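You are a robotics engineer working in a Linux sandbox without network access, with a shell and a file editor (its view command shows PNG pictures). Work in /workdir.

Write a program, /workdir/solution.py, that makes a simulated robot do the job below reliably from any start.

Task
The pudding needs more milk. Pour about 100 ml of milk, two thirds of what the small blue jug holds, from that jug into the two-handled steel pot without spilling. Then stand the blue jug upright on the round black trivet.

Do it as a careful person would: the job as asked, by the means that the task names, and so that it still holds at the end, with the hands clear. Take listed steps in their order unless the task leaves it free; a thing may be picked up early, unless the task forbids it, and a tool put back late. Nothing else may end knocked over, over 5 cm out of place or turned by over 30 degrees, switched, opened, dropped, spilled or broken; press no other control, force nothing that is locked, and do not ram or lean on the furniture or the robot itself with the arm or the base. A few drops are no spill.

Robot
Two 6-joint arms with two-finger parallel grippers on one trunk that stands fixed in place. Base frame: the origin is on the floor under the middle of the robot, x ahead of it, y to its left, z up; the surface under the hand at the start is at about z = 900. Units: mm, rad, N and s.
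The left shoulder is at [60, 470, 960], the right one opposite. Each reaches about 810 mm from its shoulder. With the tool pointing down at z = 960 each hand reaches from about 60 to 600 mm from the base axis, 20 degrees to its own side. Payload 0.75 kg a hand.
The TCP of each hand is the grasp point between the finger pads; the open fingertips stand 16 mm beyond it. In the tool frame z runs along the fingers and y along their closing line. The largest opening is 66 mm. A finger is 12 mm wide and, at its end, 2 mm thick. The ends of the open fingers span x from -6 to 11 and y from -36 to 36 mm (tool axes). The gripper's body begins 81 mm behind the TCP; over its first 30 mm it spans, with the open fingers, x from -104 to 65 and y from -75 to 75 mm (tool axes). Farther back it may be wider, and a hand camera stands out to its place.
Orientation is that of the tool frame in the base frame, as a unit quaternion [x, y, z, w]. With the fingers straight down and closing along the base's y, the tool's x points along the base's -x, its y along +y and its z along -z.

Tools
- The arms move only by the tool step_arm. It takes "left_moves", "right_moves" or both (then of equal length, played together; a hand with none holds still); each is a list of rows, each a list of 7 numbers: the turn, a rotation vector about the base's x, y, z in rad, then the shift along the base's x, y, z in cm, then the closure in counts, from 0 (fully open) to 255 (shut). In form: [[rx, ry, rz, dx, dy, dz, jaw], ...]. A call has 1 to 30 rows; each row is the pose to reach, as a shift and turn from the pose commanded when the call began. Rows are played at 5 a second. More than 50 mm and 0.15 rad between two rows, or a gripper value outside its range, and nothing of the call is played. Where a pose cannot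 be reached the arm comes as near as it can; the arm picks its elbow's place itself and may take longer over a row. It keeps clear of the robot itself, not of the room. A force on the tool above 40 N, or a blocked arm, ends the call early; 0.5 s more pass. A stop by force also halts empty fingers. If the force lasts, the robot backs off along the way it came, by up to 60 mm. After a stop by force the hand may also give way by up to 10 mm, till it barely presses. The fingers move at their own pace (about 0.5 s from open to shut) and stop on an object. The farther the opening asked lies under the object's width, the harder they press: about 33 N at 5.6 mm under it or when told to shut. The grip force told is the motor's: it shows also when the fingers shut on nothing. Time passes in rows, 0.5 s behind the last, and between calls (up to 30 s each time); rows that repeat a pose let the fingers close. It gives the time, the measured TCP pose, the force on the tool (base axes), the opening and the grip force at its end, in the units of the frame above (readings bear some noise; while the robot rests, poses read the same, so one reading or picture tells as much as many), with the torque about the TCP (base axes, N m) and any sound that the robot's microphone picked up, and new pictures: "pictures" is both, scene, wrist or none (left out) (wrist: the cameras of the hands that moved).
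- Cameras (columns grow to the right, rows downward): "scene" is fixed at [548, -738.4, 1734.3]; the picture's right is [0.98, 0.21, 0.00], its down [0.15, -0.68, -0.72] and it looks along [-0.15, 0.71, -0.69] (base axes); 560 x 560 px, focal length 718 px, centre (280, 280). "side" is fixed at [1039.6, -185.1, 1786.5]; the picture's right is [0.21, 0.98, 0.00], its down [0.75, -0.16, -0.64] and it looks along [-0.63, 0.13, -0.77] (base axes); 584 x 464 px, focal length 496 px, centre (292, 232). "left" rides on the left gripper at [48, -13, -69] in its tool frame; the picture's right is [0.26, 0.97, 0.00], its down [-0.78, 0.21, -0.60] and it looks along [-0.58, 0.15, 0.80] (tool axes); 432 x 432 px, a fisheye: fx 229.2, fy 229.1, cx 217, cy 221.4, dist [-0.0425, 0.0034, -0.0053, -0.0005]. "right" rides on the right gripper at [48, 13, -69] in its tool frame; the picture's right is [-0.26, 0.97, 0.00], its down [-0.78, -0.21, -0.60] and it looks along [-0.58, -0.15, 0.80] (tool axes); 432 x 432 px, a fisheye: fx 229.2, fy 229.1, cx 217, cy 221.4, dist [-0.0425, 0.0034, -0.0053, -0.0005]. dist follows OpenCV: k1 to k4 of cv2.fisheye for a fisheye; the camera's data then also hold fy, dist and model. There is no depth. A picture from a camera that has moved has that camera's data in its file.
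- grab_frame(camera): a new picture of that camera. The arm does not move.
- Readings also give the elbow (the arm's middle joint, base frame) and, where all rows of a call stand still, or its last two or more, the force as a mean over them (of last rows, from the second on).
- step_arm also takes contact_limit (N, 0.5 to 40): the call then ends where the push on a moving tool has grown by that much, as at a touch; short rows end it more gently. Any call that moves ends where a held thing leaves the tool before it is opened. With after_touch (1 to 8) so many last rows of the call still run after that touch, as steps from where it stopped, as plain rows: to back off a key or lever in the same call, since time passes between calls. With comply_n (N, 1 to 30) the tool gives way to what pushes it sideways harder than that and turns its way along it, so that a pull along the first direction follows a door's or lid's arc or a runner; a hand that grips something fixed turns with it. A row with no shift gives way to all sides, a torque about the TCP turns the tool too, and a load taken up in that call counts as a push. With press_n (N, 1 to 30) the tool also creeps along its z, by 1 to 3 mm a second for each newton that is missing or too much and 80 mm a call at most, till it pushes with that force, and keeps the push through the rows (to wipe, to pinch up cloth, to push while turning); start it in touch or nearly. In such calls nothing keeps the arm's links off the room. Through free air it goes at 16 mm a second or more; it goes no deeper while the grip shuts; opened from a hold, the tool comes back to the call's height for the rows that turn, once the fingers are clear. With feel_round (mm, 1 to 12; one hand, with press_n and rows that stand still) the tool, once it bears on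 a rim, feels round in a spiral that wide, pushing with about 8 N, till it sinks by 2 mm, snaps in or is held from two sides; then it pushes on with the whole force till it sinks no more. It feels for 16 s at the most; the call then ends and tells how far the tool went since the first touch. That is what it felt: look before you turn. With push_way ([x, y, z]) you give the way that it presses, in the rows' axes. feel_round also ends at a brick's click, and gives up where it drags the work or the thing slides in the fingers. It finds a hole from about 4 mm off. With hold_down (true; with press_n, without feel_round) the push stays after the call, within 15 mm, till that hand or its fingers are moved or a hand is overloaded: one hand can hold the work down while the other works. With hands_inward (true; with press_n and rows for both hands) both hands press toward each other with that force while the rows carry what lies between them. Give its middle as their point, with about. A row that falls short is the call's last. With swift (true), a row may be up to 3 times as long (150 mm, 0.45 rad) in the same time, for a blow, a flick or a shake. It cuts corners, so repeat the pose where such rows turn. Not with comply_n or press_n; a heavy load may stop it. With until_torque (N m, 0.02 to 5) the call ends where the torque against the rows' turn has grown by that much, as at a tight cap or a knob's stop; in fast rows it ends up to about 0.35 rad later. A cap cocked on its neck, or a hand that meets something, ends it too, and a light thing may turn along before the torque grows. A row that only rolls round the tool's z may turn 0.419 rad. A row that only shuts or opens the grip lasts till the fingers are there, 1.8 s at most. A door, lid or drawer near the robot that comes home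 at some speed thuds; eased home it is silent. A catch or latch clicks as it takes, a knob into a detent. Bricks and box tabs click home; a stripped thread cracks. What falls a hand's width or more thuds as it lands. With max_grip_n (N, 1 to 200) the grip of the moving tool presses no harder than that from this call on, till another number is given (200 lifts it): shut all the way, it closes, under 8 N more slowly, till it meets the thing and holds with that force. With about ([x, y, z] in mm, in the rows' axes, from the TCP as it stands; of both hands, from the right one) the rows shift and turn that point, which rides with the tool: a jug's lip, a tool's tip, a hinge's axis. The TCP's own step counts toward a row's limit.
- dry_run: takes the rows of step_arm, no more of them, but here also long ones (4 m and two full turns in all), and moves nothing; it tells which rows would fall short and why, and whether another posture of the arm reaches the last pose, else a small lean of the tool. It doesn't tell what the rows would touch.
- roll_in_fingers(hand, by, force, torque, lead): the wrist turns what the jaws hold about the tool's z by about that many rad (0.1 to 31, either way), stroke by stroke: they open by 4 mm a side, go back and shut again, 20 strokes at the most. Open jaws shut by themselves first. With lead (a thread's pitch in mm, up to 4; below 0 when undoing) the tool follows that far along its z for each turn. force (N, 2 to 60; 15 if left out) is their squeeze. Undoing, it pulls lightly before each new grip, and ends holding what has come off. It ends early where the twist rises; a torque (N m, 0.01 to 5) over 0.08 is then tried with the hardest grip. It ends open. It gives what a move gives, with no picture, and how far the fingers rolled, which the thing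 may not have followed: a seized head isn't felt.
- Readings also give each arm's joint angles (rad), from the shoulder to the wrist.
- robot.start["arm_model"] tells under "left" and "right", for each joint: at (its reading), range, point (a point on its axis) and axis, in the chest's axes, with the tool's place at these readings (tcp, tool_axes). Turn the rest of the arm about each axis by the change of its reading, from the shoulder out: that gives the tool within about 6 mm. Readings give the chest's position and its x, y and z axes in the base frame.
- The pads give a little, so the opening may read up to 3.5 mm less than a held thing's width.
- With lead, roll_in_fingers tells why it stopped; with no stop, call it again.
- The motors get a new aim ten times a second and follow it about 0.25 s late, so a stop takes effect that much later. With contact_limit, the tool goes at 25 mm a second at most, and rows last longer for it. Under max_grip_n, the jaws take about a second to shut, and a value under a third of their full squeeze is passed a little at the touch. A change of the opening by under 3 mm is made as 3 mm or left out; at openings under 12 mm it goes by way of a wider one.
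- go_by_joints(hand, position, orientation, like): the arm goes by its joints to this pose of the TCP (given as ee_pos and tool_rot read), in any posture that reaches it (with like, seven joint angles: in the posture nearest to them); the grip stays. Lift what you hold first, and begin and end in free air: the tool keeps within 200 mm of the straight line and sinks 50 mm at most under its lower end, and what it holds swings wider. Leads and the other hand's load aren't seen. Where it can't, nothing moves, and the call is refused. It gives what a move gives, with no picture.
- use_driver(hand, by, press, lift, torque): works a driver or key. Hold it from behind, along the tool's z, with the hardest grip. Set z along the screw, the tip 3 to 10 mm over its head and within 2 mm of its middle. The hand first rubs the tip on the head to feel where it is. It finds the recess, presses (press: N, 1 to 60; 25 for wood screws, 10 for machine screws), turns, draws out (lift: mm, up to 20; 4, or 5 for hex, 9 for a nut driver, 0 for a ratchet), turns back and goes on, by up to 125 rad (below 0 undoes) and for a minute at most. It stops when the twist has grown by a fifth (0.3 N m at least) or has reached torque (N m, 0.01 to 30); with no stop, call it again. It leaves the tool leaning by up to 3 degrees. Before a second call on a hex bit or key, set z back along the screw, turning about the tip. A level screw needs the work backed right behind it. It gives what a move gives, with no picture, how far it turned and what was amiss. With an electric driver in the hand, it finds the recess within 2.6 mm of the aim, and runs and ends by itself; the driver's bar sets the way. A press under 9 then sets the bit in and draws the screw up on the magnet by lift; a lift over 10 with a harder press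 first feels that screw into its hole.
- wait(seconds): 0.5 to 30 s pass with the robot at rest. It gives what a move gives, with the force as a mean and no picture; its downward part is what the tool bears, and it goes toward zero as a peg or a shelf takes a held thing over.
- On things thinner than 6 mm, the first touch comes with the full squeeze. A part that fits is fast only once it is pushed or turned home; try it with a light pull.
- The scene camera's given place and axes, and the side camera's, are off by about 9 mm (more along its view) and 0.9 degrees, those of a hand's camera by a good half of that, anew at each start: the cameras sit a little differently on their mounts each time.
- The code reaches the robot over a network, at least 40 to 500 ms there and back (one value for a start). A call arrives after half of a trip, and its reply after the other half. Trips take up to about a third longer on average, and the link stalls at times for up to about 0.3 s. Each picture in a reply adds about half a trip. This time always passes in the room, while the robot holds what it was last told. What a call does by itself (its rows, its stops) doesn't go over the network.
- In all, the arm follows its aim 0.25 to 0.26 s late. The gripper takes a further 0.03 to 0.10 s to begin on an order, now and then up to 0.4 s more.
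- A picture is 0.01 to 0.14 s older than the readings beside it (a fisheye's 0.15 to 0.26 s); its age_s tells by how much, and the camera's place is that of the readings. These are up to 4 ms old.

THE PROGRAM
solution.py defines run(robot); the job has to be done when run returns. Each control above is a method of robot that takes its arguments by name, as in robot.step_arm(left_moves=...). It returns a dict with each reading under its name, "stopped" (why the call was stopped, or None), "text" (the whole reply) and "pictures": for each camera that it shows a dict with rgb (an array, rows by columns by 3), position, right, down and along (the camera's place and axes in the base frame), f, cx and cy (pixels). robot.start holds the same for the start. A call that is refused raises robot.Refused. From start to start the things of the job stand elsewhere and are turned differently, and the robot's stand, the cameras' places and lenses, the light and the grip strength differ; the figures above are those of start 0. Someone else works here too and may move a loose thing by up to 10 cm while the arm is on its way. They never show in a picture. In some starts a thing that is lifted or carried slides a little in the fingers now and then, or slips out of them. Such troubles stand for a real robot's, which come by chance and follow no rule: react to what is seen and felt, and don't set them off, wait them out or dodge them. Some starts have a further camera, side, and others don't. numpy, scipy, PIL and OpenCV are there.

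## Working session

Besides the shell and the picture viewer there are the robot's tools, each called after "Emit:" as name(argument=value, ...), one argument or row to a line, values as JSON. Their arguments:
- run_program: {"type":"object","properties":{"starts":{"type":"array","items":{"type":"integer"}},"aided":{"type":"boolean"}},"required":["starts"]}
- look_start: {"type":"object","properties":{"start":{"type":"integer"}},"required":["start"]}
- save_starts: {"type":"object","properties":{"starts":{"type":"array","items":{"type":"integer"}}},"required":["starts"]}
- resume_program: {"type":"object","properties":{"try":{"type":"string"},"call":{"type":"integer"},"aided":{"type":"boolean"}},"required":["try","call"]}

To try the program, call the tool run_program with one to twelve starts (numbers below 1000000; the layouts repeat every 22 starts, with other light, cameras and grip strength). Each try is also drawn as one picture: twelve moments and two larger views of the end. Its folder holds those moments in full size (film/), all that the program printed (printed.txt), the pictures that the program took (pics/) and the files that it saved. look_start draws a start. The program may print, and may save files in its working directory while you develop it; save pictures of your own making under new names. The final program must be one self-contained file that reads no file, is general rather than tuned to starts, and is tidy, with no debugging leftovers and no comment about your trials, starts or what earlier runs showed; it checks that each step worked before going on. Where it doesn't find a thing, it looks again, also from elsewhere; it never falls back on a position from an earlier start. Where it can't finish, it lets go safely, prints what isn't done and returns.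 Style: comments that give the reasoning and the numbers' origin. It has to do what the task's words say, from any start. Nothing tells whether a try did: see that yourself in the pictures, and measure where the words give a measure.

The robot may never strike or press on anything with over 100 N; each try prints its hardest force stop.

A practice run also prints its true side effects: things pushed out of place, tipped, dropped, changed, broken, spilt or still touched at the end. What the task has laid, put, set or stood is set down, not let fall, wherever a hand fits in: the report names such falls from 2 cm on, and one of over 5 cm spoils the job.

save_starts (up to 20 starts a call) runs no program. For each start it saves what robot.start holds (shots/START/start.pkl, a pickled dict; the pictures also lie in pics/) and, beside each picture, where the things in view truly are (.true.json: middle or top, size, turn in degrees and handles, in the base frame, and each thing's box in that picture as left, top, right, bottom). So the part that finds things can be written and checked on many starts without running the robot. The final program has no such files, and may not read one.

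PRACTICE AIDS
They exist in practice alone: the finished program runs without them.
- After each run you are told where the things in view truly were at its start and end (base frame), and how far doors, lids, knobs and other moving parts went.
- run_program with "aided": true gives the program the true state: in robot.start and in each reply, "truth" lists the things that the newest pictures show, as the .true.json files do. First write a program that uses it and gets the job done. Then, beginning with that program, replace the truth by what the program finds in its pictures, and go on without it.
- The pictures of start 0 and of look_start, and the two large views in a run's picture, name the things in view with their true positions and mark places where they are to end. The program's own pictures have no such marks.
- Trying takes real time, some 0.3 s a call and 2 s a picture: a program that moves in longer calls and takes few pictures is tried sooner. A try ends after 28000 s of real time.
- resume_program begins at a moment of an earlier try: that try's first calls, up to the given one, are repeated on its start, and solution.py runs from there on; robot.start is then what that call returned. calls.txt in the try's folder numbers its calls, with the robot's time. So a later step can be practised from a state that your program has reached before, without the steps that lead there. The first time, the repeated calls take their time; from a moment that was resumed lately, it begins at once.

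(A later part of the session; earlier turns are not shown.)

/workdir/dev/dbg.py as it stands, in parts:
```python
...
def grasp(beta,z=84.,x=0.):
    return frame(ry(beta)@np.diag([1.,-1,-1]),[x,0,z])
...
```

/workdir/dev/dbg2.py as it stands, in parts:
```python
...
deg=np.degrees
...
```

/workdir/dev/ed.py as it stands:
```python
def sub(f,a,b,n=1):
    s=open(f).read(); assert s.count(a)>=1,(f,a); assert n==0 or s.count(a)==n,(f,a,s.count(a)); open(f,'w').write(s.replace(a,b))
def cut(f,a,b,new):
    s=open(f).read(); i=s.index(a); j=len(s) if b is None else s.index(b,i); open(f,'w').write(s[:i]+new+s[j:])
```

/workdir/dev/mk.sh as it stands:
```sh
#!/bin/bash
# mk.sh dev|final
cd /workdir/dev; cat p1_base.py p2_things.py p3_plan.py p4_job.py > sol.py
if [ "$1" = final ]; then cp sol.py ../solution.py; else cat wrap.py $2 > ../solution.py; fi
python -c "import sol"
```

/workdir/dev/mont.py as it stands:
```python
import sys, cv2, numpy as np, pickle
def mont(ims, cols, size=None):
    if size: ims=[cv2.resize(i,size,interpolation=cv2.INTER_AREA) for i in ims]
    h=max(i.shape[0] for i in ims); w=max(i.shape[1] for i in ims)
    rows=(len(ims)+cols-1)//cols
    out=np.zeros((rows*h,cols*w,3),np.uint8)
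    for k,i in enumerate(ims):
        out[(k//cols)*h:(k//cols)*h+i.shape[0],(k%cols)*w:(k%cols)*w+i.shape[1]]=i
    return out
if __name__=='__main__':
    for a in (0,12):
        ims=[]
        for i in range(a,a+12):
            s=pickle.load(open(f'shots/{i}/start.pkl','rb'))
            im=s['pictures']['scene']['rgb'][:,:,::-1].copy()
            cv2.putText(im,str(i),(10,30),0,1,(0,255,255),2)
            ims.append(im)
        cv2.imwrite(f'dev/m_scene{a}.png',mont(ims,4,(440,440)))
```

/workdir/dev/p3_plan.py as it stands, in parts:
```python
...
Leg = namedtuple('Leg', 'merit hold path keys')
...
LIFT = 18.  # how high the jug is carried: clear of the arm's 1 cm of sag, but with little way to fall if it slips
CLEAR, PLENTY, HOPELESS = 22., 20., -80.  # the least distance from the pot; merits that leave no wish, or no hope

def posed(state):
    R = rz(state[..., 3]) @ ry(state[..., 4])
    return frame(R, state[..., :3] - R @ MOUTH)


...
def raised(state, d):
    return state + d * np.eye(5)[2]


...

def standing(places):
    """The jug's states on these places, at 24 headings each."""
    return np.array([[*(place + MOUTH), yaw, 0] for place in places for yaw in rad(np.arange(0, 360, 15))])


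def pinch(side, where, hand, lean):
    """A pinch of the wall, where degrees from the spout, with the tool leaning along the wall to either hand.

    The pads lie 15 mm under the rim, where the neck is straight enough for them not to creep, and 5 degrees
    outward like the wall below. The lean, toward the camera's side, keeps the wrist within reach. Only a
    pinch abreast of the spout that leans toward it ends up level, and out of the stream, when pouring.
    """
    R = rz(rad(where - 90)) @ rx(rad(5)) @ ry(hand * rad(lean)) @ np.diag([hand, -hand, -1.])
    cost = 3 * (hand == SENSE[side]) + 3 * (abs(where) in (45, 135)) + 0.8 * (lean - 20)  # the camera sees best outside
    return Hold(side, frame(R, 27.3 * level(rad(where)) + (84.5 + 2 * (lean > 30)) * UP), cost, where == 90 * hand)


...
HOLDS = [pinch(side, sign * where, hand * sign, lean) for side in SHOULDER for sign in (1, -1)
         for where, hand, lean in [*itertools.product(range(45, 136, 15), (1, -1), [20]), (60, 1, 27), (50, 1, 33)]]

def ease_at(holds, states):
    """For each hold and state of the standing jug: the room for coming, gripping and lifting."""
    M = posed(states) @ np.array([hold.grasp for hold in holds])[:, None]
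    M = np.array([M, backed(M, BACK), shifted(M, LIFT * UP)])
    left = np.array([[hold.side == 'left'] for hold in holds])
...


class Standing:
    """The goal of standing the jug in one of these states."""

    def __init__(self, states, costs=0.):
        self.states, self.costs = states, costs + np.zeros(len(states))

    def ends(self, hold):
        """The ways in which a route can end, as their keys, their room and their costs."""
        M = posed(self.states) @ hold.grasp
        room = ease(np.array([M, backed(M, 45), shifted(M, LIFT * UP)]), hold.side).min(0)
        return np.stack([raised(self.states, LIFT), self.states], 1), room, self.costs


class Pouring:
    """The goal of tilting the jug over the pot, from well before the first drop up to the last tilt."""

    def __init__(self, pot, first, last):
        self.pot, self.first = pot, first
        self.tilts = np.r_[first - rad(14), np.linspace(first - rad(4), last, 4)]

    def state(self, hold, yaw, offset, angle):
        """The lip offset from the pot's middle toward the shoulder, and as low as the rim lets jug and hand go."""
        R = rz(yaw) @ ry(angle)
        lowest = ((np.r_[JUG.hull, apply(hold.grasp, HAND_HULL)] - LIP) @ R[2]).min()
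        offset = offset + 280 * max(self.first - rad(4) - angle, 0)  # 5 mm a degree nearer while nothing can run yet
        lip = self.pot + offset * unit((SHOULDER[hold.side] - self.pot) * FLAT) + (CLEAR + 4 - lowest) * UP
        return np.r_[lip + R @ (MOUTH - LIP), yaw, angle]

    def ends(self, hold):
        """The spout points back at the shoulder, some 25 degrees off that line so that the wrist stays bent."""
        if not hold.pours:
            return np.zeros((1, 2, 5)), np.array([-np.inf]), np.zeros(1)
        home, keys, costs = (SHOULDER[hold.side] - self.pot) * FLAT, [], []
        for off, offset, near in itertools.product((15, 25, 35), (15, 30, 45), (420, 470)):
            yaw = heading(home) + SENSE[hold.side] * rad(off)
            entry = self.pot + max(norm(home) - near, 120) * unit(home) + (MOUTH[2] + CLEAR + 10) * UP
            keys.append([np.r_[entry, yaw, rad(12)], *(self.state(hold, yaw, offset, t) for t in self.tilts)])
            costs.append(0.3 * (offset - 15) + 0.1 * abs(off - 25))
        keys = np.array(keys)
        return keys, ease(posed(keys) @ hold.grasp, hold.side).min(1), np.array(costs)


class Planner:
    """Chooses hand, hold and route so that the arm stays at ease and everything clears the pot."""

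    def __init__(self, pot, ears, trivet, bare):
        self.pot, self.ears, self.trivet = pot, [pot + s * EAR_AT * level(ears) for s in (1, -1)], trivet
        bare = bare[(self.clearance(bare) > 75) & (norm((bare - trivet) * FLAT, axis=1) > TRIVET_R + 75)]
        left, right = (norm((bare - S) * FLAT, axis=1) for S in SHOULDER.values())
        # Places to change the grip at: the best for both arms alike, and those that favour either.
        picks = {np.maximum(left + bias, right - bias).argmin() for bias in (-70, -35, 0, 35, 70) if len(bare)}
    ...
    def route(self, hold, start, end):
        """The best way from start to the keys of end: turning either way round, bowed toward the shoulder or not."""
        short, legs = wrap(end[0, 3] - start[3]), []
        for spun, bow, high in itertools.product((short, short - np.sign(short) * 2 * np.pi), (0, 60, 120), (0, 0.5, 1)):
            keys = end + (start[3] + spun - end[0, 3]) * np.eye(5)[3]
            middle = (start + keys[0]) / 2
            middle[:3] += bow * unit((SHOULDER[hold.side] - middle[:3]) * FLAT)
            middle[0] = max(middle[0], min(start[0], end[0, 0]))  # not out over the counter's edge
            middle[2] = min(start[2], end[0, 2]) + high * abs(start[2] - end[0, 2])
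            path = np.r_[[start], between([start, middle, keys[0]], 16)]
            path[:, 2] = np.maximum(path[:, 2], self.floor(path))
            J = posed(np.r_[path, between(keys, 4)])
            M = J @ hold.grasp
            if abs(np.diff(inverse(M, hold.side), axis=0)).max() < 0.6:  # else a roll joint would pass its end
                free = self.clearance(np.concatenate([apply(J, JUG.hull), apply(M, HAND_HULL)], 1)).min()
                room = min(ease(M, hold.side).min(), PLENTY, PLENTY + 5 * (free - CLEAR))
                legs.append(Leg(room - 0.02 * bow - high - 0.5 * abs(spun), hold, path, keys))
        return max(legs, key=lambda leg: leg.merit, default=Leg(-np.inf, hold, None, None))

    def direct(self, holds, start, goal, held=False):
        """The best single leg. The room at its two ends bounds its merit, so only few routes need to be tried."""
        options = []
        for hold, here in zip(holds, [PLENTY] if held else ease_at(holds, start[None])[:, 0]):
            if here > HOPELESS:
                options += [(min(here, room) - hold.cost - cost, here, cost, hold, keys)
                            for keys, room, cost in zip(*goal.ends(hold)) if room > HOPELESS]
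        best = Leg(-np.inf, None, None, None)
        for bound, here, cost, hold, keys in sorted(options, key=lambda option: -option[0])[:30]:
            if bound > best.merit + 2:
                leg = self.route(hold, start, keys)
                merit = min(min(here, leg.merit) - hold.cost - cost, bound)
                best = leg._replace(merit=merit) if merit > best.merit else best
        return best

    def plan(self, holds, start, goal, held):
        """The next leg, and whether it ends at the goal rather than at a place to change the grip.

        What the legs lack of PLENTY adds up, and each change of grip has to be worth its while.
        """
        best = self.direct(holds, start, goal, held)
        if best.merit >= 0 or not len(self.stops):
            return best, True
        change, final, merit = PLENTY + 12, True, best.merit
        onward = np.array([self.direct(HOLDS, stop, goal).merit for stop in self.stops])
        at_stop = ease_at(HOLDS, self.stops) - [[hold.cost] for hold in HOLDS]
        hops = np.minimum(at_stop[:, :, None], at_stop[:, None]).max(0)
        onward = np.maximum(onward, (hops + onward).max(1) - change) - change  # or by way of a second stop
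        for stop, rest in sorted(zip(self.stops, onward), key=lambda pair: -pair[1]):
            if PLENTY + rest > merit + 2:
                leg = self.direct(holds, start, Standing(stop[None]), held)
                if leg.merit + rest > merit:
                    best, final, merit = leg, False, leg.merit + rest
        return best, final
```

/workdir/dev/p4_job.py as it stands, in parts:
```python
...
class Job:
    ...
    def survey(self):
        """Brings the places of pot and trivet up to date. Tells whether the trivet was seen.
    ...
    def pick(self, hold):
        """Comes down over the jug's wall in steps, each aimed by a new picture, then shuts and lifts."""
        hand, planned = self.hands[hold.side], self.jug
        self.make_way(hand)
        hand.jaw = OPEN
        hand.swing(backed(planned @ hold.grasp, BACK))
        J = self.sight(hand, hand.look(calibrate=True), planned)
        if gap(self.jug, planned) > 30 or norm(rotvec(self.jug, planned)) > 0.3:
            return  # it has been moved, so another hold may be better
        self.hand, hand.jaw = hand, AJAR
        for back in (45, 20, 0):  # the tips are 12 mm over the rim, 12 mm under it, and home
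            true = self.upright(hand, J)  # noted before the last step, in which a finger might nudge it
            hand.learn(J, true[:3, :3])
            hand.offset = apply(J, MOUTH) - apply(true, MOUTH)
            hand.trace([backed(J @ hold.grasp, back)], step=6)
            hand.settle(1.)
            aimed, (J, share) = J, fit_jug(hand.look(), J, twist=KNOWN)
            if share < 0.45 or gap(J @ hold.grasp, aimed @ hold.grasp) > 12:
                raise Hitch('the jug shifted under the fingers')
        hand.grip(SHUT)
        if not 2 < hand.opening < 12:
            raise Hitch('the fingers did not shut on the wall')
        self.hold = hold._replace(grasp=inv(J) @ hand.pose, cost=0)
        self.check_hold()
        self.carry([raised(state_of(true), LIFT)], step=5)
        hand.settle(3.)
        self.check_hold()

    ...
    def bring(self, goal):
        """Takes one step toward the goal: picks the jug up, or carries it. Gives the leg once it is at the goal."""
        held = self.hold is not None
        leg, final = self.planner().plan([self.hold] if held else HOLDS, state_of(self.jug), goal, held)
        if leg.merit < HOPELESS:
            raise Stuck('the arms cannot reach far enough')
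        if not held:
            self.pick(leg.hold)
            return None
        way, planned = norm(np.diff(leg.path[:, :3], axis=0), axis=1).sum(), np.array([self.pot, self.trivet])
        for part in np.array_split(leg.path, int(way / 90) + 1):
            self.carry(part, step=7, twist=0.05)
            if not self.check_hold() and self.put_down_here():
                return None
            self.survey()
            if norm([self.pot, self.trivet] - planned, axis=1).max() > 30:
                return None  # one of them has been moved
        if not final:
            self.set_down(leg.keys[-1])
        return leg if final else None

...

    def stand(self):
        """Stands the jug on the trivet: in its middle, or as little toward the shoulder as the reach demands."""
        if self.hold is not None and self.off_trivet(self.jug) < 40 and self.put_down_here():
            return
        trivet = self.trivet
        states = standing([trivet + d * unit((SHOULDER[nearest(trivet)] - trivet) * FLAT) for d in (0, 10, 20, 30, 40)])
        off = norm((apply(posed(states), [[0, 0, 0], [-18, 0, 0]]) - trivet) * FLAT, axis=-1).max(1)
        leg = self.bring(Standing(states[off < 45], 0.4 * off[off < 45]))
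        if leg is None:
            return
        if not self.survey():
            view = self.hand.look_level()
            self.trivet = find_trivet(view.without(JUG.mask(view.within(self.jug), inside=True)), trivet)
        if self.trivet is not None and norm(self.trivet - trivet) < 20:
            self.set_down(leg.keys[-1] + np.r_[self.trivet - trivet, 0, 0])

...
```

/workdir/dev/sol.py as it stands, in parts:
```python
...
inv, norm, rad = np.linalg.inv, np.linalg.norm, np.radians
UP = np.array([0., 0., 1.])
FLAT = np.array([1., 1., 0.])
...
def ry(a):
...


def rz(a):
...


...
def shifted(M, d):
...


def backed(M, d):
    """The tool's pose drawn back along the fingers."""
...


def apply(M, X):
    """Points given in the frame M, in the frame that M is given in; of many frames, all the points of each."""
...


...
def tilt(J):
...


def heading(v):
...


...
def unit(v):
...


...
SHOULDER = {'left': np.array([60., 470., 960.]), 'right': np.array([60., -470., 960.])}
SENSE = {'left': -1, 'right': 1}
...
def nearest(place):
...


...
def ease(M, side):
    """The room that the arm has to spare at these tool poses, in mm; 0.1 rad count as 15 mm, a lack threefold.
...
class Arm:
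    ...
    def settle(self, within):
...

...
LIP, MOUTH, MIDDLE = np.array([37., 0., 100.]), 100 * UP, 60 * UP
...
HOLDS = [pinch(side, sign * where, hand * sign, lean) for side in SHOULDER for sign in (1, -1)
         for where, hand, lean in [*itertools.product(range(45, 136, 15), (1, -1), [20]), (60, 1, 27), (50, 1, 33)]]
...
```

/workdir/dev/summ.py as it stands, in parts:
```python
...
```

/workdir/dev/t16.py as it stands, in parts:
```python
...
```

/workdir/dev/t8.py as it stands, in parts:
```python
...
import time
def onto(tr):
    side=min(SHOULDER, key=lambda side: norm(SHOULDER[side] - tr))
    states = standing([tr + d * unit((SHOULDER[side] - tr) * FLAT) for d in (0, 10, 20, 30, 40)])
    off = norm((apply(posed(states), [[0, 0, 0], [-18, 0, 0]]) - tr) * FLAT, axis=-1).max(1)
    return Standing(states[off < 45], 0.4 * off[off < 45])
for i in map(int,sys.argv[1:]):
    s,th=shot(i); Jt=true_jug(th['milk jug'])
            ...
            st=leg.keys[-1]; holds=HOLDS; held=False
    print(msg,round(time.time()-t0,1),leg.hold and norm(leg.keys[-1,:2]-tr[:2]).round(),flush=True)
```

```bash
cd /workdir/dev; python - <<'E'
from ed import *
p='p3_plan.py'
cut(p,'def standing(places)','def pinch','''def standing(places, tilts=(0,)):
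    """The jug's states with its foot on these places, at 24 headings each."""
    return np.array([[*(place + rz(yaw) @ ry(angle) @ MOUTH), yaw, angle]
                     for place in places for yaw in rad(np.arange(0, 360, 15)) for angle in tilts])


''')
sub(p,"(84.5 + 2 * (lean > 30)) * UP","84.5 * UP")
sub(p,"(60, 1, 27), (50, 1, 33)]]","(60, 1, 26)]]")
sub(p,"+ 0.8 * (lean - 20)","+ (lean - 20)")
cut(p,'class Standing:','class Pouring','''class Goal:
    """Where a leg is to end. A kind of goal lists its ways to end as their keys, their room and their costs."""

    def __init__(self):
        self.known = {}

    def ends(self, hold):
        """The best few ways to end with this hold."""
        name = hold.side, hold.pours, hold.grasp.tobytes()
        if name not in self.known:
            ways = [(min(room, PLENTY), cost, keys) for keys, room, cost in self.ways(hold) if room > HOPELESS]
            self.known[name] = sorted(ways, key=lambda way: way[1] - way[0])[:10]
        return self.known[name]


class Standing(Goal):
    """Standing the jug in one of these states."""

    def __init__(self, states, costs=0.):
        super().__init__()
        self.states, self.costs = states, costs + np.zeros(len(states))

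    def ways(self, hold):
        M = posed(self.states) @ hold.grasp
        room = ease(np.array([M, backed(M, 45), shifted(M, LIFT * UP)]), hold.side).min(0)
        return zip(np.stack([raised(self.states, LIFT), self.states], 1), room, self.costs)


''')
sub(p,'''class Pouring:
    """The goal of tilting the jug over the pot, from well before the first drop up to the last tilt."""

    def __init__(self, pot, first, last):
''','''class Pouring(Goal):
    """Tilting the jug over the pot, from well before the first drop up to the last tilt."""

    def __init__(self, pot, first, last):
        super().__init__()
''')
cut(p,'''    def ends(self, hold):
        """The spout''','class Planner','''    def ways(self, hold):
        """The spout points back at the shoulder, some 25 degrees off that line so that the wrist stays bent."""
        home = (SHOULDER[hold.side] - self.pot) * FLAT
        for off, offset, near in itertools.product((15, 25, 35), (15, 30, 45), (420, 470)) if hold.pours else ():
            yaw = heading(home) + SENSE[hold.side] * rad(off)
            entry = self.pot + max(norm(home) - near, 120) * unit(home) + (MOUTH[2] + CLEAR + 10) * UP
            keys = np.array([np.r_[entry, yaw, rad(12)], *(self.state(hold, yaw, offset, t) for t in self.tilts)])
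            yield keys, ease(posed(keys) @ hold.grasp, hold.side).min(), 0.3 * (offset - 15) + 0.1 * abs(off - 25)


''')
sub(p,'''            if here > HOPELESS:
                options += [(min(here, room) - hold.cost - cost, here, cost, hold, keys)
                            for keys, room, cost in zip(*goal.ends(hold)) if room > HOPELESS]
''','''            if here > HOPELESS:
                options += [(min(here, room) - hold.cost - cost, here, cost, hold, keys)
                            for room, cost, keys in goal.ends(hold)]
''')
sub(p,"                room = min(ease(M, hold.side).min(), PLENTY, PLENTY + 5 * (free - CLEAR))\n",
"""                room = ease(M, hold.side)
                room = min(room[room < room[0]].min(initial=room[len(path):].min()), PLENTY, PLENTY + 5 * (free - CLEAR))
""")
sub(p,'22., 20., -80.','22., 20., -60.')
p='p4_job.py'
cut(p,'    def stand(self):','        if leg is None:\n            return\n        if not self.survey()','''    def stand(self):
        """Stands the jug on the trivet, in its middle if the arm reaches that.

        Else the jug goes up to 3 cm toward the shoulder, and then leans that way too: each degree brings the
        wrist 4.5 mm nearer. It would topple from 30 degrees; from 12 it sinks upright against the opened fingers.
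        """
        trivet = self.trivet
        places = trivet + np.outer((0, 10, 20, 30), unit((SHOULDER[nearest(trivet)] - trivet) * FLAT))
        states = standing(places, rad([0, 3, 6, 9, 12]))
        ends = apply(posed(states), [[0, 0, 0], [-18, 0, 0]])  # the foot's middle, and that of jug and handle
        off = norm((ends - trivet) * FLAT, axis=-1).max(1)
        leg = self.bring(Standing(states[off < 40], (0.5 * off + 4 * np.degrees(states[:, 4]))[off < 40]))
''')
sub(p,'''        if leg.merit < HOPELESS:
''','''        if leg.merit < 2 * HOPELESS:
''')
sub(p,'''            hand.settle(1.)
''','''            hand.settle(1.5)
''')
cut('t8.py','def onto','for i in','''def onto(trivet):
    places = trivet + np.outer((0, 10, 20, 30), unit((SHOULDER[nearest(trivet)] - trivet) * FLAT))
    states = standing(places, rad([0, 3, 6, 9, 12]))
    ends = apply(posed(states), [[0, 0, 0], [-18, 0, 0]])
    off = norm((ends - trivet) * FLAT, axis=-1).max(1)
    return Standing(states[off < 40], (0.5 * off + 4 * np.degrees(states[:, 4]))[off < 40])
''')
sub('t8.py',"norm(leg.keys[-1,:2]-tr[:2]).round()","norm(posed(leg.keys[-1])[:2,3]-tr[:2]).round(),deg(leg.keys[-1,4]).round()")
E
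./mk.sh dev; python t8.py $(seq 0 21) | sed -E 's/\.( |\])/\1/g; s/  +/ /g'
```

```text
0 d556 [l 19 e27 w-60 l21 [346 0]] [r 20 e21 w-90 l21 POUR] [r 20 e27 w-90 l21 [346 0]] [l 10 e19 w-75 l21 [584 285]] 1.1 0.0 0.0
1 d581 [l 19 e20 w-60 l21 [296 -42]] [r 20 e45 w-90 l21 POUR] [r 18 e26 w-90 l21 [296 -42]] [l 8 e24 w60 l26 [573 219]] 1.6 10.0 0.0
2 d566 [r 18 e45 w-90 l21 POUR] [r 19 e22 w-90 l21 [296 0]] [l 10 e18 w45 l21 [552 211]] 0.8 10.0 0.0
3 d525 [l 20 e24 w-60 l21 [290 -36]] [r 20 e45 w-90 l21 POUR] [r 19 e24 w-90 l21 [290 0]] [l 12 e35 w45 l21 [541 286]] 1.6 10.0 0.0
4 d548 [l 18 e31 w-105 l21 [296 0]] [r 20 e45 w-90 l21 POUR] [r 19 e22 w-90 l21 [296 0]] [l 12 e27 w45 l21 [551 250]] 1.5 10.0 0.0
5 d554 [l 11 e28 w90 l21 POUR] [l 15 e30 w90 l21 [584 327]] 0.0 10.0 0.0
6 d606 [l 19 e43 w-90 l21 [296 0]] [r 20 e45 w-90 l21 POUR] [r 19 e22 w-90 l21 [296 0]] [l -1 e21 w60 l26 [591 247]] 2.2 30.0 0.0
7 d665 [l 17 e25 w105 l21 [346 84]] [l 17 e27 w-45 l21 [346 0]] [r 20 e27 w-90 l21 POUR] [r 19 e24 w-90 l21 [346 -42]] [l -56 e-4 w60 l26 [632 205]] 2.1 20.0 9.0
8 d562 [r 20 e40 w120 l21 [296 -78]] [r 18 e45 w-90 l21 POUR] [r 19 e22 w-90 l21 [296 0]] [l 12 e22 w45 l21 [541 200]] 1.4 10.0 0.0
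9 d594 [l 0 e11 w90 l21 POUR] [l -4 e11 w90 l21 [591 278]] 0.8 30.0 0.0
10 d546 [l 11 e28 w90 l21 POUR] [l 15 e36 w90 l21 [569 300]] 0.0 10.0 0.0
11 d554 [l 16 e23 w45 l21 [294 0]] [r 19 e36 w-90 l21 POUR] [r 19 e23 w-90 l21 [294 0]] [l 12 e25 w45 l21 [535 206]] 1.4 10.0 0.0
12 d604 [l 16 e21 w45 l21 [298 0]] [r 19 e35 w-90 l21 POUR] [r 19 e21 w-90 l21 [298 0]] [l -1 e21 w60 l26 [578 222]] 2.4 30.0 0.0
13 d643 [l 13 e18 w-90 l21 [346 0]] [r 20 e21 w-90 l21 POUR] [r 19 e24 w-90 l21 [346 -42]] [l -34 e-1 w60 l26 [610 210]] 1.4 30.0 3.0
14 d552 [l 16 e22 w45 l21 [296 0]] [r 19 e36 w-90 l21 POUR] [r 19 e22 w-90 l21 [296 0]] [l 12 e25 w45 l21 [547 231]] 1.4 10.0 0.0
15 d572 [l 11 e28 w90 l21 POUR] [l 10 e22 w90 l21 [579 282]] 0.0 20.0 0.0
16 d507 [l 16 e24 w45 l21 [288 0]] [r 19 e38 w-90 l21 POUR] [r 19 e24 w-90 l21 [288 0]] [l 11 e38 w45 l21 [503 246]] 1.7 10.0 0.0
17 d586 [l 19 e20 w-60 l21 [296 -42]] [r 20 e45 w-90 l21 POUR] [r 19 e22 w-90 l21 [296 0]] [l 9 e21 w60 l26 [582 225]] 1.5 10.0 0.0
18 d626 [l -9 e4 w90 l21 POUR] [l -28 e11 w90 l21 [619 296]] 1.2 30.0 6.0
19 d518 [l 20 e20 w-60 l21 [296 -42]] [r 20 e45 w-90 l21 POUR] [r 19 e22 w-90 l21 [296 0]] [l 12 e36 w45 l21 [528 272]] 1.6 10.0 0.0
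20 d602 [l 19 e50 w-60 l21 [296 0]] [r 19 e45 w-90 l21 POUR] [r 18 e26 w-90 l21 [296 -42]] [l 0 e17 w60 l26 [578 206]] 1.2 20.0 0.0
21 d574 [l 16 e22 w45 l21 [296 0]] [r 19 e36 w-90 l21 POUR] [r 19 e22 w-90 l21 [296 0]] [l 9 e21 w60 l26 [579 249]] 1.6 10.0 0.0
```

```bash
cd /workdir/dev; sed -i 's/+ 4 \* np.degrees(states/+ 3 * np.degrees(states/' t8.py p4_job.py; ./mk.sh dev; python t8.py 6 7 9 12 13 18 20 | sed -E 's/\.( |\])/\1/g; s/  +/ /g'; cat > t21.py <<'E'
from dbg2 import *
exec(open('t8.py').read().split('for i in')[0])
g=onto(np.array([665,193,918.]))
for h in HOLDS:
    if h.side=='left' and h.cost>=6 and deg(np.arccos(-h.grasp[2,2]))>23:
        print(deg(heading(h.grasp[:3,3])).round(),h.cost,[(round(r),round(c),deg(k[-1,3:]).round().tolist()) for r,c,k in g.ends(h)[:6]])
E
python t21.py
```

```text
6 d606 [l 19 e43 w-90 l21 [296 0]] [r 20 e45 w-90 l21 POUR] [r 19 e22 w-90 l21 [296 0]] [l -1 e21 w60 l26 [591 247]] 2.3 30.0 0.0
7 d665 [l 17 e25 w105 l21 [346 84]] [l 17 e27 w-45 l21 [346 0]] [r 20 e27 w-90 l21 POUR] [r 19 e24 w-90 l21 [346 -42]] [l -47 e-4 w60 l26 [632 205]] 2.0 20.0 9.0
9 d594 [l 0 e11 w90 l21 POUR] [l -3 e17 w90 l21 [596 277]] 0.8 20.0 3.0
12 d604 [l 16 e21 w45 l21 [298 0]] [r 19 e35 w-90 l21 POUR] [r 19 e21 w-90 l21 [298 0]] [l -1 e21 w60 l26 [578 222]] 2.5 30.0 0.0
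13 d643 [l 13 e18 w-90 l21 [346 0]] [r 20 e21 w-90 l21 POUR] [r 20 e31 w-90 l21 [346 0]] [l 19 e31 w-60 l21 [346 84]] [l -24 e20 w60 l26 [609 210]] 2.1 20.0 9.0
18 d626 [l -9 e4 w90 l21 POUR] [l -21 e16 w90 l21 [624 296]] 1.3 20.0 9.0
20 d602 [l 19 e50 w-60 l21 [296 0]] [r 19 e45 w-90 l21 POUR] [r 18 e26 w-90 l21 [296 -42]] [l 0 e17 w60 l26 [578 206]] 1.3 20.0 0.0
60.0 6 [(20, 51, [165.0, 12.0]), (20, 51, [180.0, 12.0]), (14, 46, [165.0, 12.0]), (8, 42, [165.0, 9.0]), (7, 42, [180.0, 9.0]), (11, 46, [180.0, 12.0])]
-60.0 9 [(20, 51, [135.0, 12.0]), (20, 51, [150.0, 12.0]), (13, 46, [135.0, 12.0]), (9, 42, [135.0, 9.0]), (12, 46, [150.0, 12.0]), (7, 42, [150.0, 9.0])]
```

```bash
cd /workdir/dev; python - <<'E'
from ed import *
p='p3_plan.py'
cut(p,'''                room = ease(M, hold.side)
''','''        return max(legs''','''                room = ease(M, hold.side)
                # A tight spot at the start is the same for all routes; only what is tighter still counts.
                room = room[room < room[:2].min() - 2].min(initial=min(room[len(path):].min(), PLENTY))
                merit = room - 5 * max(CLEAR - free, 0) - 0.02 * bow - high - 0.5 * abs(spun)
                legs.append(Leg(merit, hold, path, keys))
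''')
cut(p,'        options = []','    def plan(','''        options = []
        for hold, here in zip(holds, [PLENTY] if held else ease_at(holds, start[None])[:, 0]):
            if here > HOPELESS:
                options += [(room, cost + hold.cost + PLENTY - here, hold, keys) for room, cost, keys in goal.ends(hold)]
        best = Leg(-np.inf, None, None, None)
        for room, cost, hold, keys in sorted(options, key=lambda option: option[1] - option[0])[:30]:
            if room - cost > best.merit + 2:
                leg = self.route(hold, start, keys)
                best = max(best, leg._replace(merit=min(room, leg.merit) - cost), key=lambda leg: leg.merit)
        return best

''')
E
./mk.sh dev;  python t8.py $(seq 0 21) | sed -E 's/\.( |\])/\1/g; s/  +/ /g'
```

```text
0 d556 [l 19 e27 w-60 l21 [346 0]] [r 20 e21 w-90 l21 POUR] [r 20 e27 w-90 l21 [346 0]] [l 10 e19 w-75 l21 [584 285]] 1.2 0.0 0.0
1 d581 [l 19 e20 w-60 l21 [296 -42]] [r 20 e45 w-90 l21 POUR] [r 18 e26 w-90 l21 [296 -42]] [l 8 e24 w60 l26 [573 219]] 1.8 10.0 0.0
2 d566 [r 18 e45 w-90 l21 POUR] [r 19 e22 w-90 l21 [296 0]] [l 10 e18 w45 l21 [552 211]] 0.9 10.0 0.0
3 d525 [l 20 e24 w-60 l21 [290 -36]] [r 20 e45 w-90 l21 POUR] [r 19 e24 w-90 l21 [290 0]] [l 12 e35 w45 l21 [541 286]] 1.7 10.0 0.0
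4 d548 [l 19 e31 w-120 l21 [296 0]] [r 20 e45 w-90 l21 POUR] [r 19 e22 w-90 l21 [296 0]] [l 12 e27 w45 l21 [551 250]] 1.7 10.0 0.0
5 d554 [l 11 e28 w90 l21 POUR] [l 15 e30 w90 l21 [584 327]] 0.0 10.0 0.0
6 d606 [l 19 e43 w-90 l21 [296 0]] [r 20 e45 w-90 l21 POUR] [r 19 e22 w-90 l21 [296 0]] [l -1 e21 w60 l26 [591 247]] 2.4 30.0 0.0
7 d665 [l 17 e25 w105 l21 [346 84]] [l 17 e27 w-45 l21 [346 0]] [r 20 e27 w-90 l21 POUR] [r 20 e31 w-90 l21 [346 0]] [l 19 e31 w-60 l21 [346 84]] [l -37 e22 w60 l26 [618 211]] 2.7 30.0 12.0
8 d562 [r 20 e40 w120 l21 [296 -78]] [r 18 e45 w-90 l21 POUR] [r 19 e22 w-90 l21 [296 0]] [l 12 e22 w45 l21 [541 200]] 1.5 10.0 0.0
9 d594 [l 0 e11 w90 l21 POUR] [l -3 e17 w90 l21 [596 277]] 1.0 20.0 3.0
10 d546 [l 11 e28 w90 l21 POUR] [l 15 e36 w90 l21 [569 300]] 0.0 10.0 0.0
11 d554 [l 16 e23 w45 l21 [294 0]] [r 19 e36 w-90 l21 POUR] [r 19 e23 w-90 l21 [294 0]] [l 12 e25 w45 l21 [535 206]] 1.5 10.0 0.0
12 d604 [l 16 e21 w45 l21 [298 0]] [r 19 e35 w-90 l21 POUR] [r 19 e21 w-90 l21 [298 0]] [l -1 e21 w60 l26 [578 222]] 2.5 30.0 0.0
13 d643 [l 13 e18 w-90 l21 [346 0]] [r 20 e21 w-90 l21 POUR] [r 20 e31 w-90 l21 [346 0]] [l 19 e31 w-60 l21 [346 84]] [l -24 e20 w60 l26 [609 210]] 2.2 20.0 9.0
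14 d552 [l 16 e22 w45 l21 [296 0]] [r 19 e36 w-90 l21 POUR] [r 19 e22 w-90 l21 [296 0]] [l 12 e25 w45 l21 [547 231]] 1.5 10.0 0.0
15 d572 [l 11 e28 w90 l21 POUR] [l 10 e22 w90 l21 [579 282]] 0.0 20.0 0.0
16 d507 [l 16 e24 w45 l21 [288 0]] [r 19 e38 w-90 l21 POUR] [r 19 e24 w-90 l21 [288 0]] [l 11 e38 w45 l21 [503 246]] 1.8 10.0 0.0
17 d586 [l 19 e20 w-60 l21 [296 -42]] [r 20 e45 w-90 l21 POUR] [r 19 e22 w-90 l21 [296 0]] [l 9 e21 w60 l26 [582 225]] 1.7 10.0 0.0
18 d626 [l 16 e38 w-135 l21 [346 84]] [l 19 e27 w-60 l21 [346 0]] [r 11 e20 w-90 l21 POUR] [r 20 e31 w-90 l21 [346 0]] [l 19 e31 w-60 l21 [346 84]] [l -13 e17 w60 l26 [623 291]] 3.2 30.0 3.0
19 d518 [l 20 e20 w-60 l21 [296 -42]] [r 20 e45 w-90 l21 POUR] [r 19 e22 w-90 l21 [296 0]] [l 12 e36 w45 l21 [528 272]] 1.6 10.0 0.0
20 d602 [l 19 e50 w-60 l21 [296 0]] [r 19 e45 w-90 l21 POUR] [r 18 e26 w-90 l21 [296 -42]] [l 0 e17 w60 l26 [578 206]] 1.3 20.0 0.0
21 d574 [l 16 e22 w45 l21 [296 0]] [r 19 e36 w-90 l21 POUR] [r 19 e22 w-90 l21 [296 0]] [l 9 e21 w60 l26 [579 249]] 1.8 10.0 0.0
```

```bash
cd /workdir/dev; sed -i 's/PLENTY + 12, True/PLENTY + 18, True/' p3_plan.py; ./mk.sh dev;  python t8.py 7 9 13 18 | sed -E 's/\.( |\])/\1/g; s/  +/ /g'
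```

```text
7 d665 [l 17 e25 w105 l21 [346 84]] [l 17 e27 w-45 l21 [346 0]] [r 20 e27 w-90 l21 POUR] [r 4 e5 w-90 l21 [346 0]] [l -41 e18 w60 l26 [618 211]] 2.2 30.0 12.0
9 d594 [l 0 e11 w90 l21 POUR] [l -3 e17 w90 l21 [596 277]] 1.0 20.0 3.0
13 d643 [l 13 e18 w-90 l21 [346 0]] [r 20 e21 w-90 l21 POUR] [r 20 e31 w-90 l21 [346 0]] [l 19 e31 w-60 l21 [346 84]] [l -24 e20 w60 l26 [609 210]] 2.2 20.0 9.0
18 d626 [l 19 e27 w105 l21 [346 0]] [l -6 e4 w90 l21 POUR] [l -21 e16 w90 l21 [624 296]] 2.0 20.0 9.0
```

Emit:
run_program(
  starts=[29,57,62,9],
  aided=true,
)

```text
start 29: the program ran to its end; ended at 433 s after 287 calls; force stops 0; side effects: none; picture: runs/018_start29/film.png
truly, at the start (base frame, mm): milk jug middle [445.0, 123.0, 950.0], turned -103.0 degrees; steel pot middle [580.0, -120.0, 951.0], turned -90.0 degrees; trivet top [665.0, 193.0, 918.0], turned -87.0 degrees; ramekin middle [647.0, -445.0, 932.0], turned -90.0 degrees; ramekin middle [647.0, -575.0, 932.0], turned -53.0 degrees
truly, at the end (base frame, mm): milk jug middle [661.0, 185.0, 968.0], turned -37.0 degrees; steel pot middle [580.0, -120.0, 951.0], turned -90.0 degrees; trivet top [665.0, 193.0, 918.0], turned -87.0 degrees; ramekin middle [647.0, -445.0, 932.0], turned -90.0 degrees; ramekin middle [647.0, -575.0, 932.0], turned -53.0 degrees
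truly, parts that move: top baking drawer unit drawer slides from 0 (shut) to 470 (open) mm: 0 at the start, 0 to 0 on the way, 0 at the end; oven temperature dial turns from 0 (shut) to 260 (open) degrees: 0 at the start, 0 to 0 on the way, 0 at the end; second baking drawer unit drawer slides from 0 (shut) to 470 (open) mm: 0 at the start, 0 to 0 on the way, 0 at the end; front right knob turns from 0 (shut) to 160 (open) degrees: 0 at the start, 0 to 0 on the way, 0 at the end; kitchen scale tare button slides from 0 (shut) to 2 (open) mm: -0 at the start, -0 to -0 on the way, -0 at the end; back right knob turns from 0 (shut) to 160 (open) degrees: 0 at the start, 0 to 0 on the way, 0 at the end; back left knob turns from 0 (shut) to 160 (open) degrees: 0 at the start, 0 to 0 on the way, 0 at the end; front left knob turns from 0 (shut) to 160 (open) degrees: 0 at the start, 0 to 0 on the way, 0 at the end
Done: about 102 of 100 ml are poured.
Done: the jug stands on the trivet.

start 57: the program ran to its end; ended at 468 s after 264 calls; force stops 0; side effects: none; picture: runs/018_start57/film.png
truly, at the start (base frame, mm): milk jug middle [404.0, 173.0, 950.0], turned -144.0 degrees; steel pot middle [580.0, -70.0, 951.0], turned -90.0 degrees; trivet top [642.0, 197.0, 918.0], turned -94.0 degrees; ramekin middle [647.0, -525.0, 932.0], turned -53.0 degrees; ramekin middle [647.0, -395.0, 932.0], turned -90.0 degrees
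truly, at the end (base frame, mm): milk jug middle [641.0, 194.0, 968.0], turned -23.0 degrees; steel pot middle [580.0, -70.0, 951.0], turned -90.0 degrees; trivet top [642.0, 197.0, 918.0], turned -94.0 degrees; ramekin middle [647.0, -525.0, 932.0], turned -53.0 degrees; ramekin middle [647.0, -395.0, 932.0], turned -90.0 degrees
truly, parts that move: top baking drawer unit drawer slides from 0 (shut) to 470 (open) mm: 0 at the start, 0 to 0 on the way, 0 at the end; oven temperature dial turns from 0 (shut) to 260 (open) degrees: 0 at the start, 0 to 0 on the way, 0 at the end; second baking drawer unit drawer slides from 0 (shut) to 470 (open) mm: 0 at the start, 0 to 0 on the way, 0 at the end; kitchen scale tare button slides from 0 (shut) to 2 (open) mm: -0 at the start, -0 to -0 on the way, -0 at the end
Done: about 94 of 100 ml are poured.
Done: the jug stands on the trivet.

start 62: the program ran to its end; ended at 230 s after 121 calls; force stops 0; side effects: none; picture: runs/018_start62/film.png
truly, at the start (base frame, mm): milk jug middle [370.0, 75.0, 950.0], turned -128.0 degrees; steel pot middle [580.0, -20.0, 951.0], turned -90.0 degrees; trivet top [657.0, 282.0, 918.0], turned 102.0 degrees; ramekin middle [647.0, -475.0, 932.0], turned -53.0 degrees; ramekin middle [647.0, -345.0, 932.0], turned -90.0 degrees; ramekin middle [647.0, -605.0, 932.0], turned -16.0 degrees
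truly, at the end (base frame, mm): milk jug middle [653.0, 277.0, 968.0], turned -18.0 degrees; steel pot middle [580.0, -20.0, 951.0], turned -90.0 degrees; trivet top [657.0, 282.0, 918.0], turned 102.0 degrees; ramekin middle [647.0, -475.0, 932.0], turned -53.0 degrees; ramekin middle [647.0, -345.0, 932.0], turned -90.0 degrees; ramekin middle [647.0, -605.0, 932.0], turned -16.0 degrees
truly, parts that move: top baking drawer unit drawer slides from 0 (shut) to 470 (open) mm: 0 at the start, 0 to 0 on the way, 0 at the end; second baking drawer unit drawer slides from 0 (shut) to 470 (open) mm: 0 at the start, 0 to 0 on the way, 0 at the end; kitchen scale tare button slides from 0 (shut) to 2 (open) mm: -0 at the start, -0 to -0 on the way, -0 at the end; front right knob turns from 0 (shut) to 160 (open) degrees: 0 at the start, 0 to 0 on the way, 0 at the end; back right knob turns from 0 (shut) to 160 (open) degrees: 0 at the start, 0 to 0 on the way, 0 at the end; oven temperature dial turns from 0 (shut) to 260 (open) degrees: 0 at the start, 0 to 0 on the way, 0 at the end
Done: about 95 of 100 ml are poured.
Done: the jug stands on the trivet.

start 9: the program ran to its end; ended at 342 s after 195 calls; force stops 0; side effects: none; picture: runs/018_start9/film.png
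truly, at the start (base frame, mm): milk jug middle [415.0, 203.0, 950.0], turned -129.0 degrees; steel pot middle [528.0, -51.0, 951.0], turned -90.0 degrees; trivet top [619.0, 268.0, 918.0], turned 6.0 degrees; ramekin middle [597.0, -525.0, 932.0], turned -53.0 degrees; ramekin middle [597.0, -395.0, 932.0], turned -90.0 degrees; ramekin middle [597.0, -655.0, 932.0], turned -16.0 degrees; wooden tray middle [662.0, -525.0, 931.0], turned -90.0 degrees
truly, at the end (base frame, mm): milk jug middle [632.0, 267.0, 968.0], turned -10.0 degrees; steel pot middle [528.0, -51.0, 951.0], turned -90.0 degrees; trivet top [619.0, 268.0, 918.0], turned 6.0 degrees; ramekin middle [597.0, -525.0, 932.0], turned -53.0 degrees; ramekin middle [597.0, -395.0, 932.0], turned -90.0 degrees; ramekin middle [597.0, -655.0, 932.0], turned -16.0 degrees; oven temperature dial middle [535.0, 481.0, 808.0], turned to 0.0 degrees (shut 0.0, open 260.0); front right knob middle [643.0, 567.0, 921.0], turned to 0.0 degrees (shut 0.0, open 160.0); back right knob middle [643.0, 620.0, 921.0], turned to 0.0 degrees (shut 0.0, open 160.0)
truly, parts that move: oven temperature dial turns from 0 (shut) to 260 (open) degrees: 0 at the start, 0 to 0 on the way, 0 at the end; top baking drawer unit drawer slides from 0 (shut) to 470 (open) mm: 0 at the start, 0 to 0 on the way, 0 at the end; front right knob turns from 0 (shut) to 160 (open) degrees: 0 at the start, 0 to 0 on the way, 0 at the end; back right knob turns from 0 (shut) to 160 (open) degrees: 0 at the start, 0 to 0 on the way, 0 at the end; second baking drawer unit drawer slides from 0 (shut) to 470 (open) mm: 0 at the start, 0 to 0 on the way, 0 at the end; kitchen scale tare button slides from 0 (shut) to 2 (open) mm: -0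 at the start, -0 to -0 on the way, -0 at the end; back left knob turns from 0 (shut) to 160 (open) degrees: 0 at the start, 0 to 0 on the way, 0 at the end
Done: about 86 of 100 ml are poured.
Done: the jug stands on the trivet.
```

```bash
cd /workdir/dev; python summ.py 018; grep -E " (watch|plan|check_milk) " ../runs/018_start9/log.txt | cut -c1-220; python t16.py 018_start9 018_start57 018_start62 018_start29
```

```text
018_start29 G152.4 l13> l19> td r19> r15> td r17 r18 r18> td G50.32 r17> r20> td l-36 l-29 slid@227 td l-37 l-31 td 432s cpu27 | tilt 73.6/72 lip[-15.-6.70.] F 31
018_start57 G151.7 l19> l12> td r7 slid@64 r20> slid@67 td r15 r12 r19> td G62.28 G58.00 r17> r19> td l-24 l-20 td 468s cpu26 | tilt 72.3/70 lip[-25.-16.67.] F 28
018_start62 G150.0 l19> l19> td l-19 l-25 l-31 td G55.09 229s cpu14 | tilt 73.0/72 lip[-36.34.71.] F 30
018_start9 G150.9 l18> l19> td r20 r20 r19> td G64.85 l-1 l5 td 342s cpu20 | tilt 71.0/70 lip[-18.-13.71.] F 29
3 4s check_milk None full 151 left 151 misread 0.0
7 13s plan (Leg(18 left [  0.  -27.3  84.5] [ -1.2 159.9  -7. ] to [ 306.    -38.   1000.     -1.31    0.  ]), False) 
32 49s plan (Leg(19 left [ -0.6 -27.3  83. ] [  3.6 161.4  -8.3] to [ 306.     -2.   1000.     -1.83    0.  ]), False) 
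60 91s plan (Leg(20 right [  0.  -27.3  84.5] [172.4  -1.3 -30.4] to [ 525.37  -49.37 1100.36   -1.98    1.25]), True) 
77 120s plan (Leg(20 right [  0.3 -26.4  82.2] [170.2   1.2 -28.3] to [ 519.37  -57.35 1099.05   -1.98    1.25]), True) 
93 156s watch 0.683 deg 39.1 lip [-57. -41.  94.] askew [ 2.18 -1.57  4.92] [ 0.01 -0.1  -3.66] mid [ 508.  -31. 1091.] yaw 62 tilt 39.1 | true [508.0, -34.0, 1091.0] yaw 63.0 tilt 39 F23
95 160s watch 0.843 deg 48.3 lip [-15. -14.  80.] askew [ 2.26 -0.27  2.5 ] [ 0.01 -0.1  -3.66] mid [ 541.   -1. 1090.] yaw 68 tilt 48.3 | true [542.0, -7.0, 1086.0] yaw 68.0 tilt 48 F26
97 164s watch 0.967 deg 55.4 lip [-12.  -9.  63.] askew [2.69 1.08 2.65] [ 0.01 -0.1  -3.66] mid [ 548.    2. 1081.] yaw 64 tilt 55.4 | true [550.0, -6.0, 1076.0] yaw 65.0 tilt 55 F28
99 168s watch 1.100 deg 63.0 lip [-16. -13.  63.] askew [3.74 3.2  2.9 ] [ 0.01 -0.1  -3.66] mid [ 543.   -5. 1090.] yaw 63 tilt 63.0 | true [544.0, -11.0, 1083.0] yaw 68.0 tilt 63 F26
101 171s watch 1.246 deg 71.4 lip [-18. -12.  71.] askew [ 6.34  3.1  -0.34] [ 0.01 -0.1  -3.66] mid [ 536.   -8. 1108.] yaw 64 tilt 71.4 | true [539.0, -15.0, 1097.0] yaw 74.0 tilt 70 F7
103 178s watch 1.239 deg 71.0 lip [-18. -13.  71.] askew [ 5.9   3.36 -0.37] [ 0.01 -0.1  -3.66] mid [ 536.   -8. 1108.] yaw 65 tilt 71.0 | true [539.0, -15.0, 1095.0] yaw 74.0 tilt 70 F4
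112 204s plan (Leg(19 right [  0.9 -26.7  82.2] [170.5   4.  -27.7] to [ 306.     -2.   1000.     -2.88    0.  ]), False) 
143 261s check_milk None full 151 left 65 misread 1.0
144 261s plan (Leg(-1 left [13.7 23.6 84.5] [-159.8   41.1   34.9] to [ 597.94  266.61 1018.     -3.14    0.  ]), True) 
160 290s plan (Leg(5 left [14.3 23.4 83.5] [-160.1   40.9   35.1] to [ 611.41  259.54 1017.86   -3.14    0.05]), True) 
```

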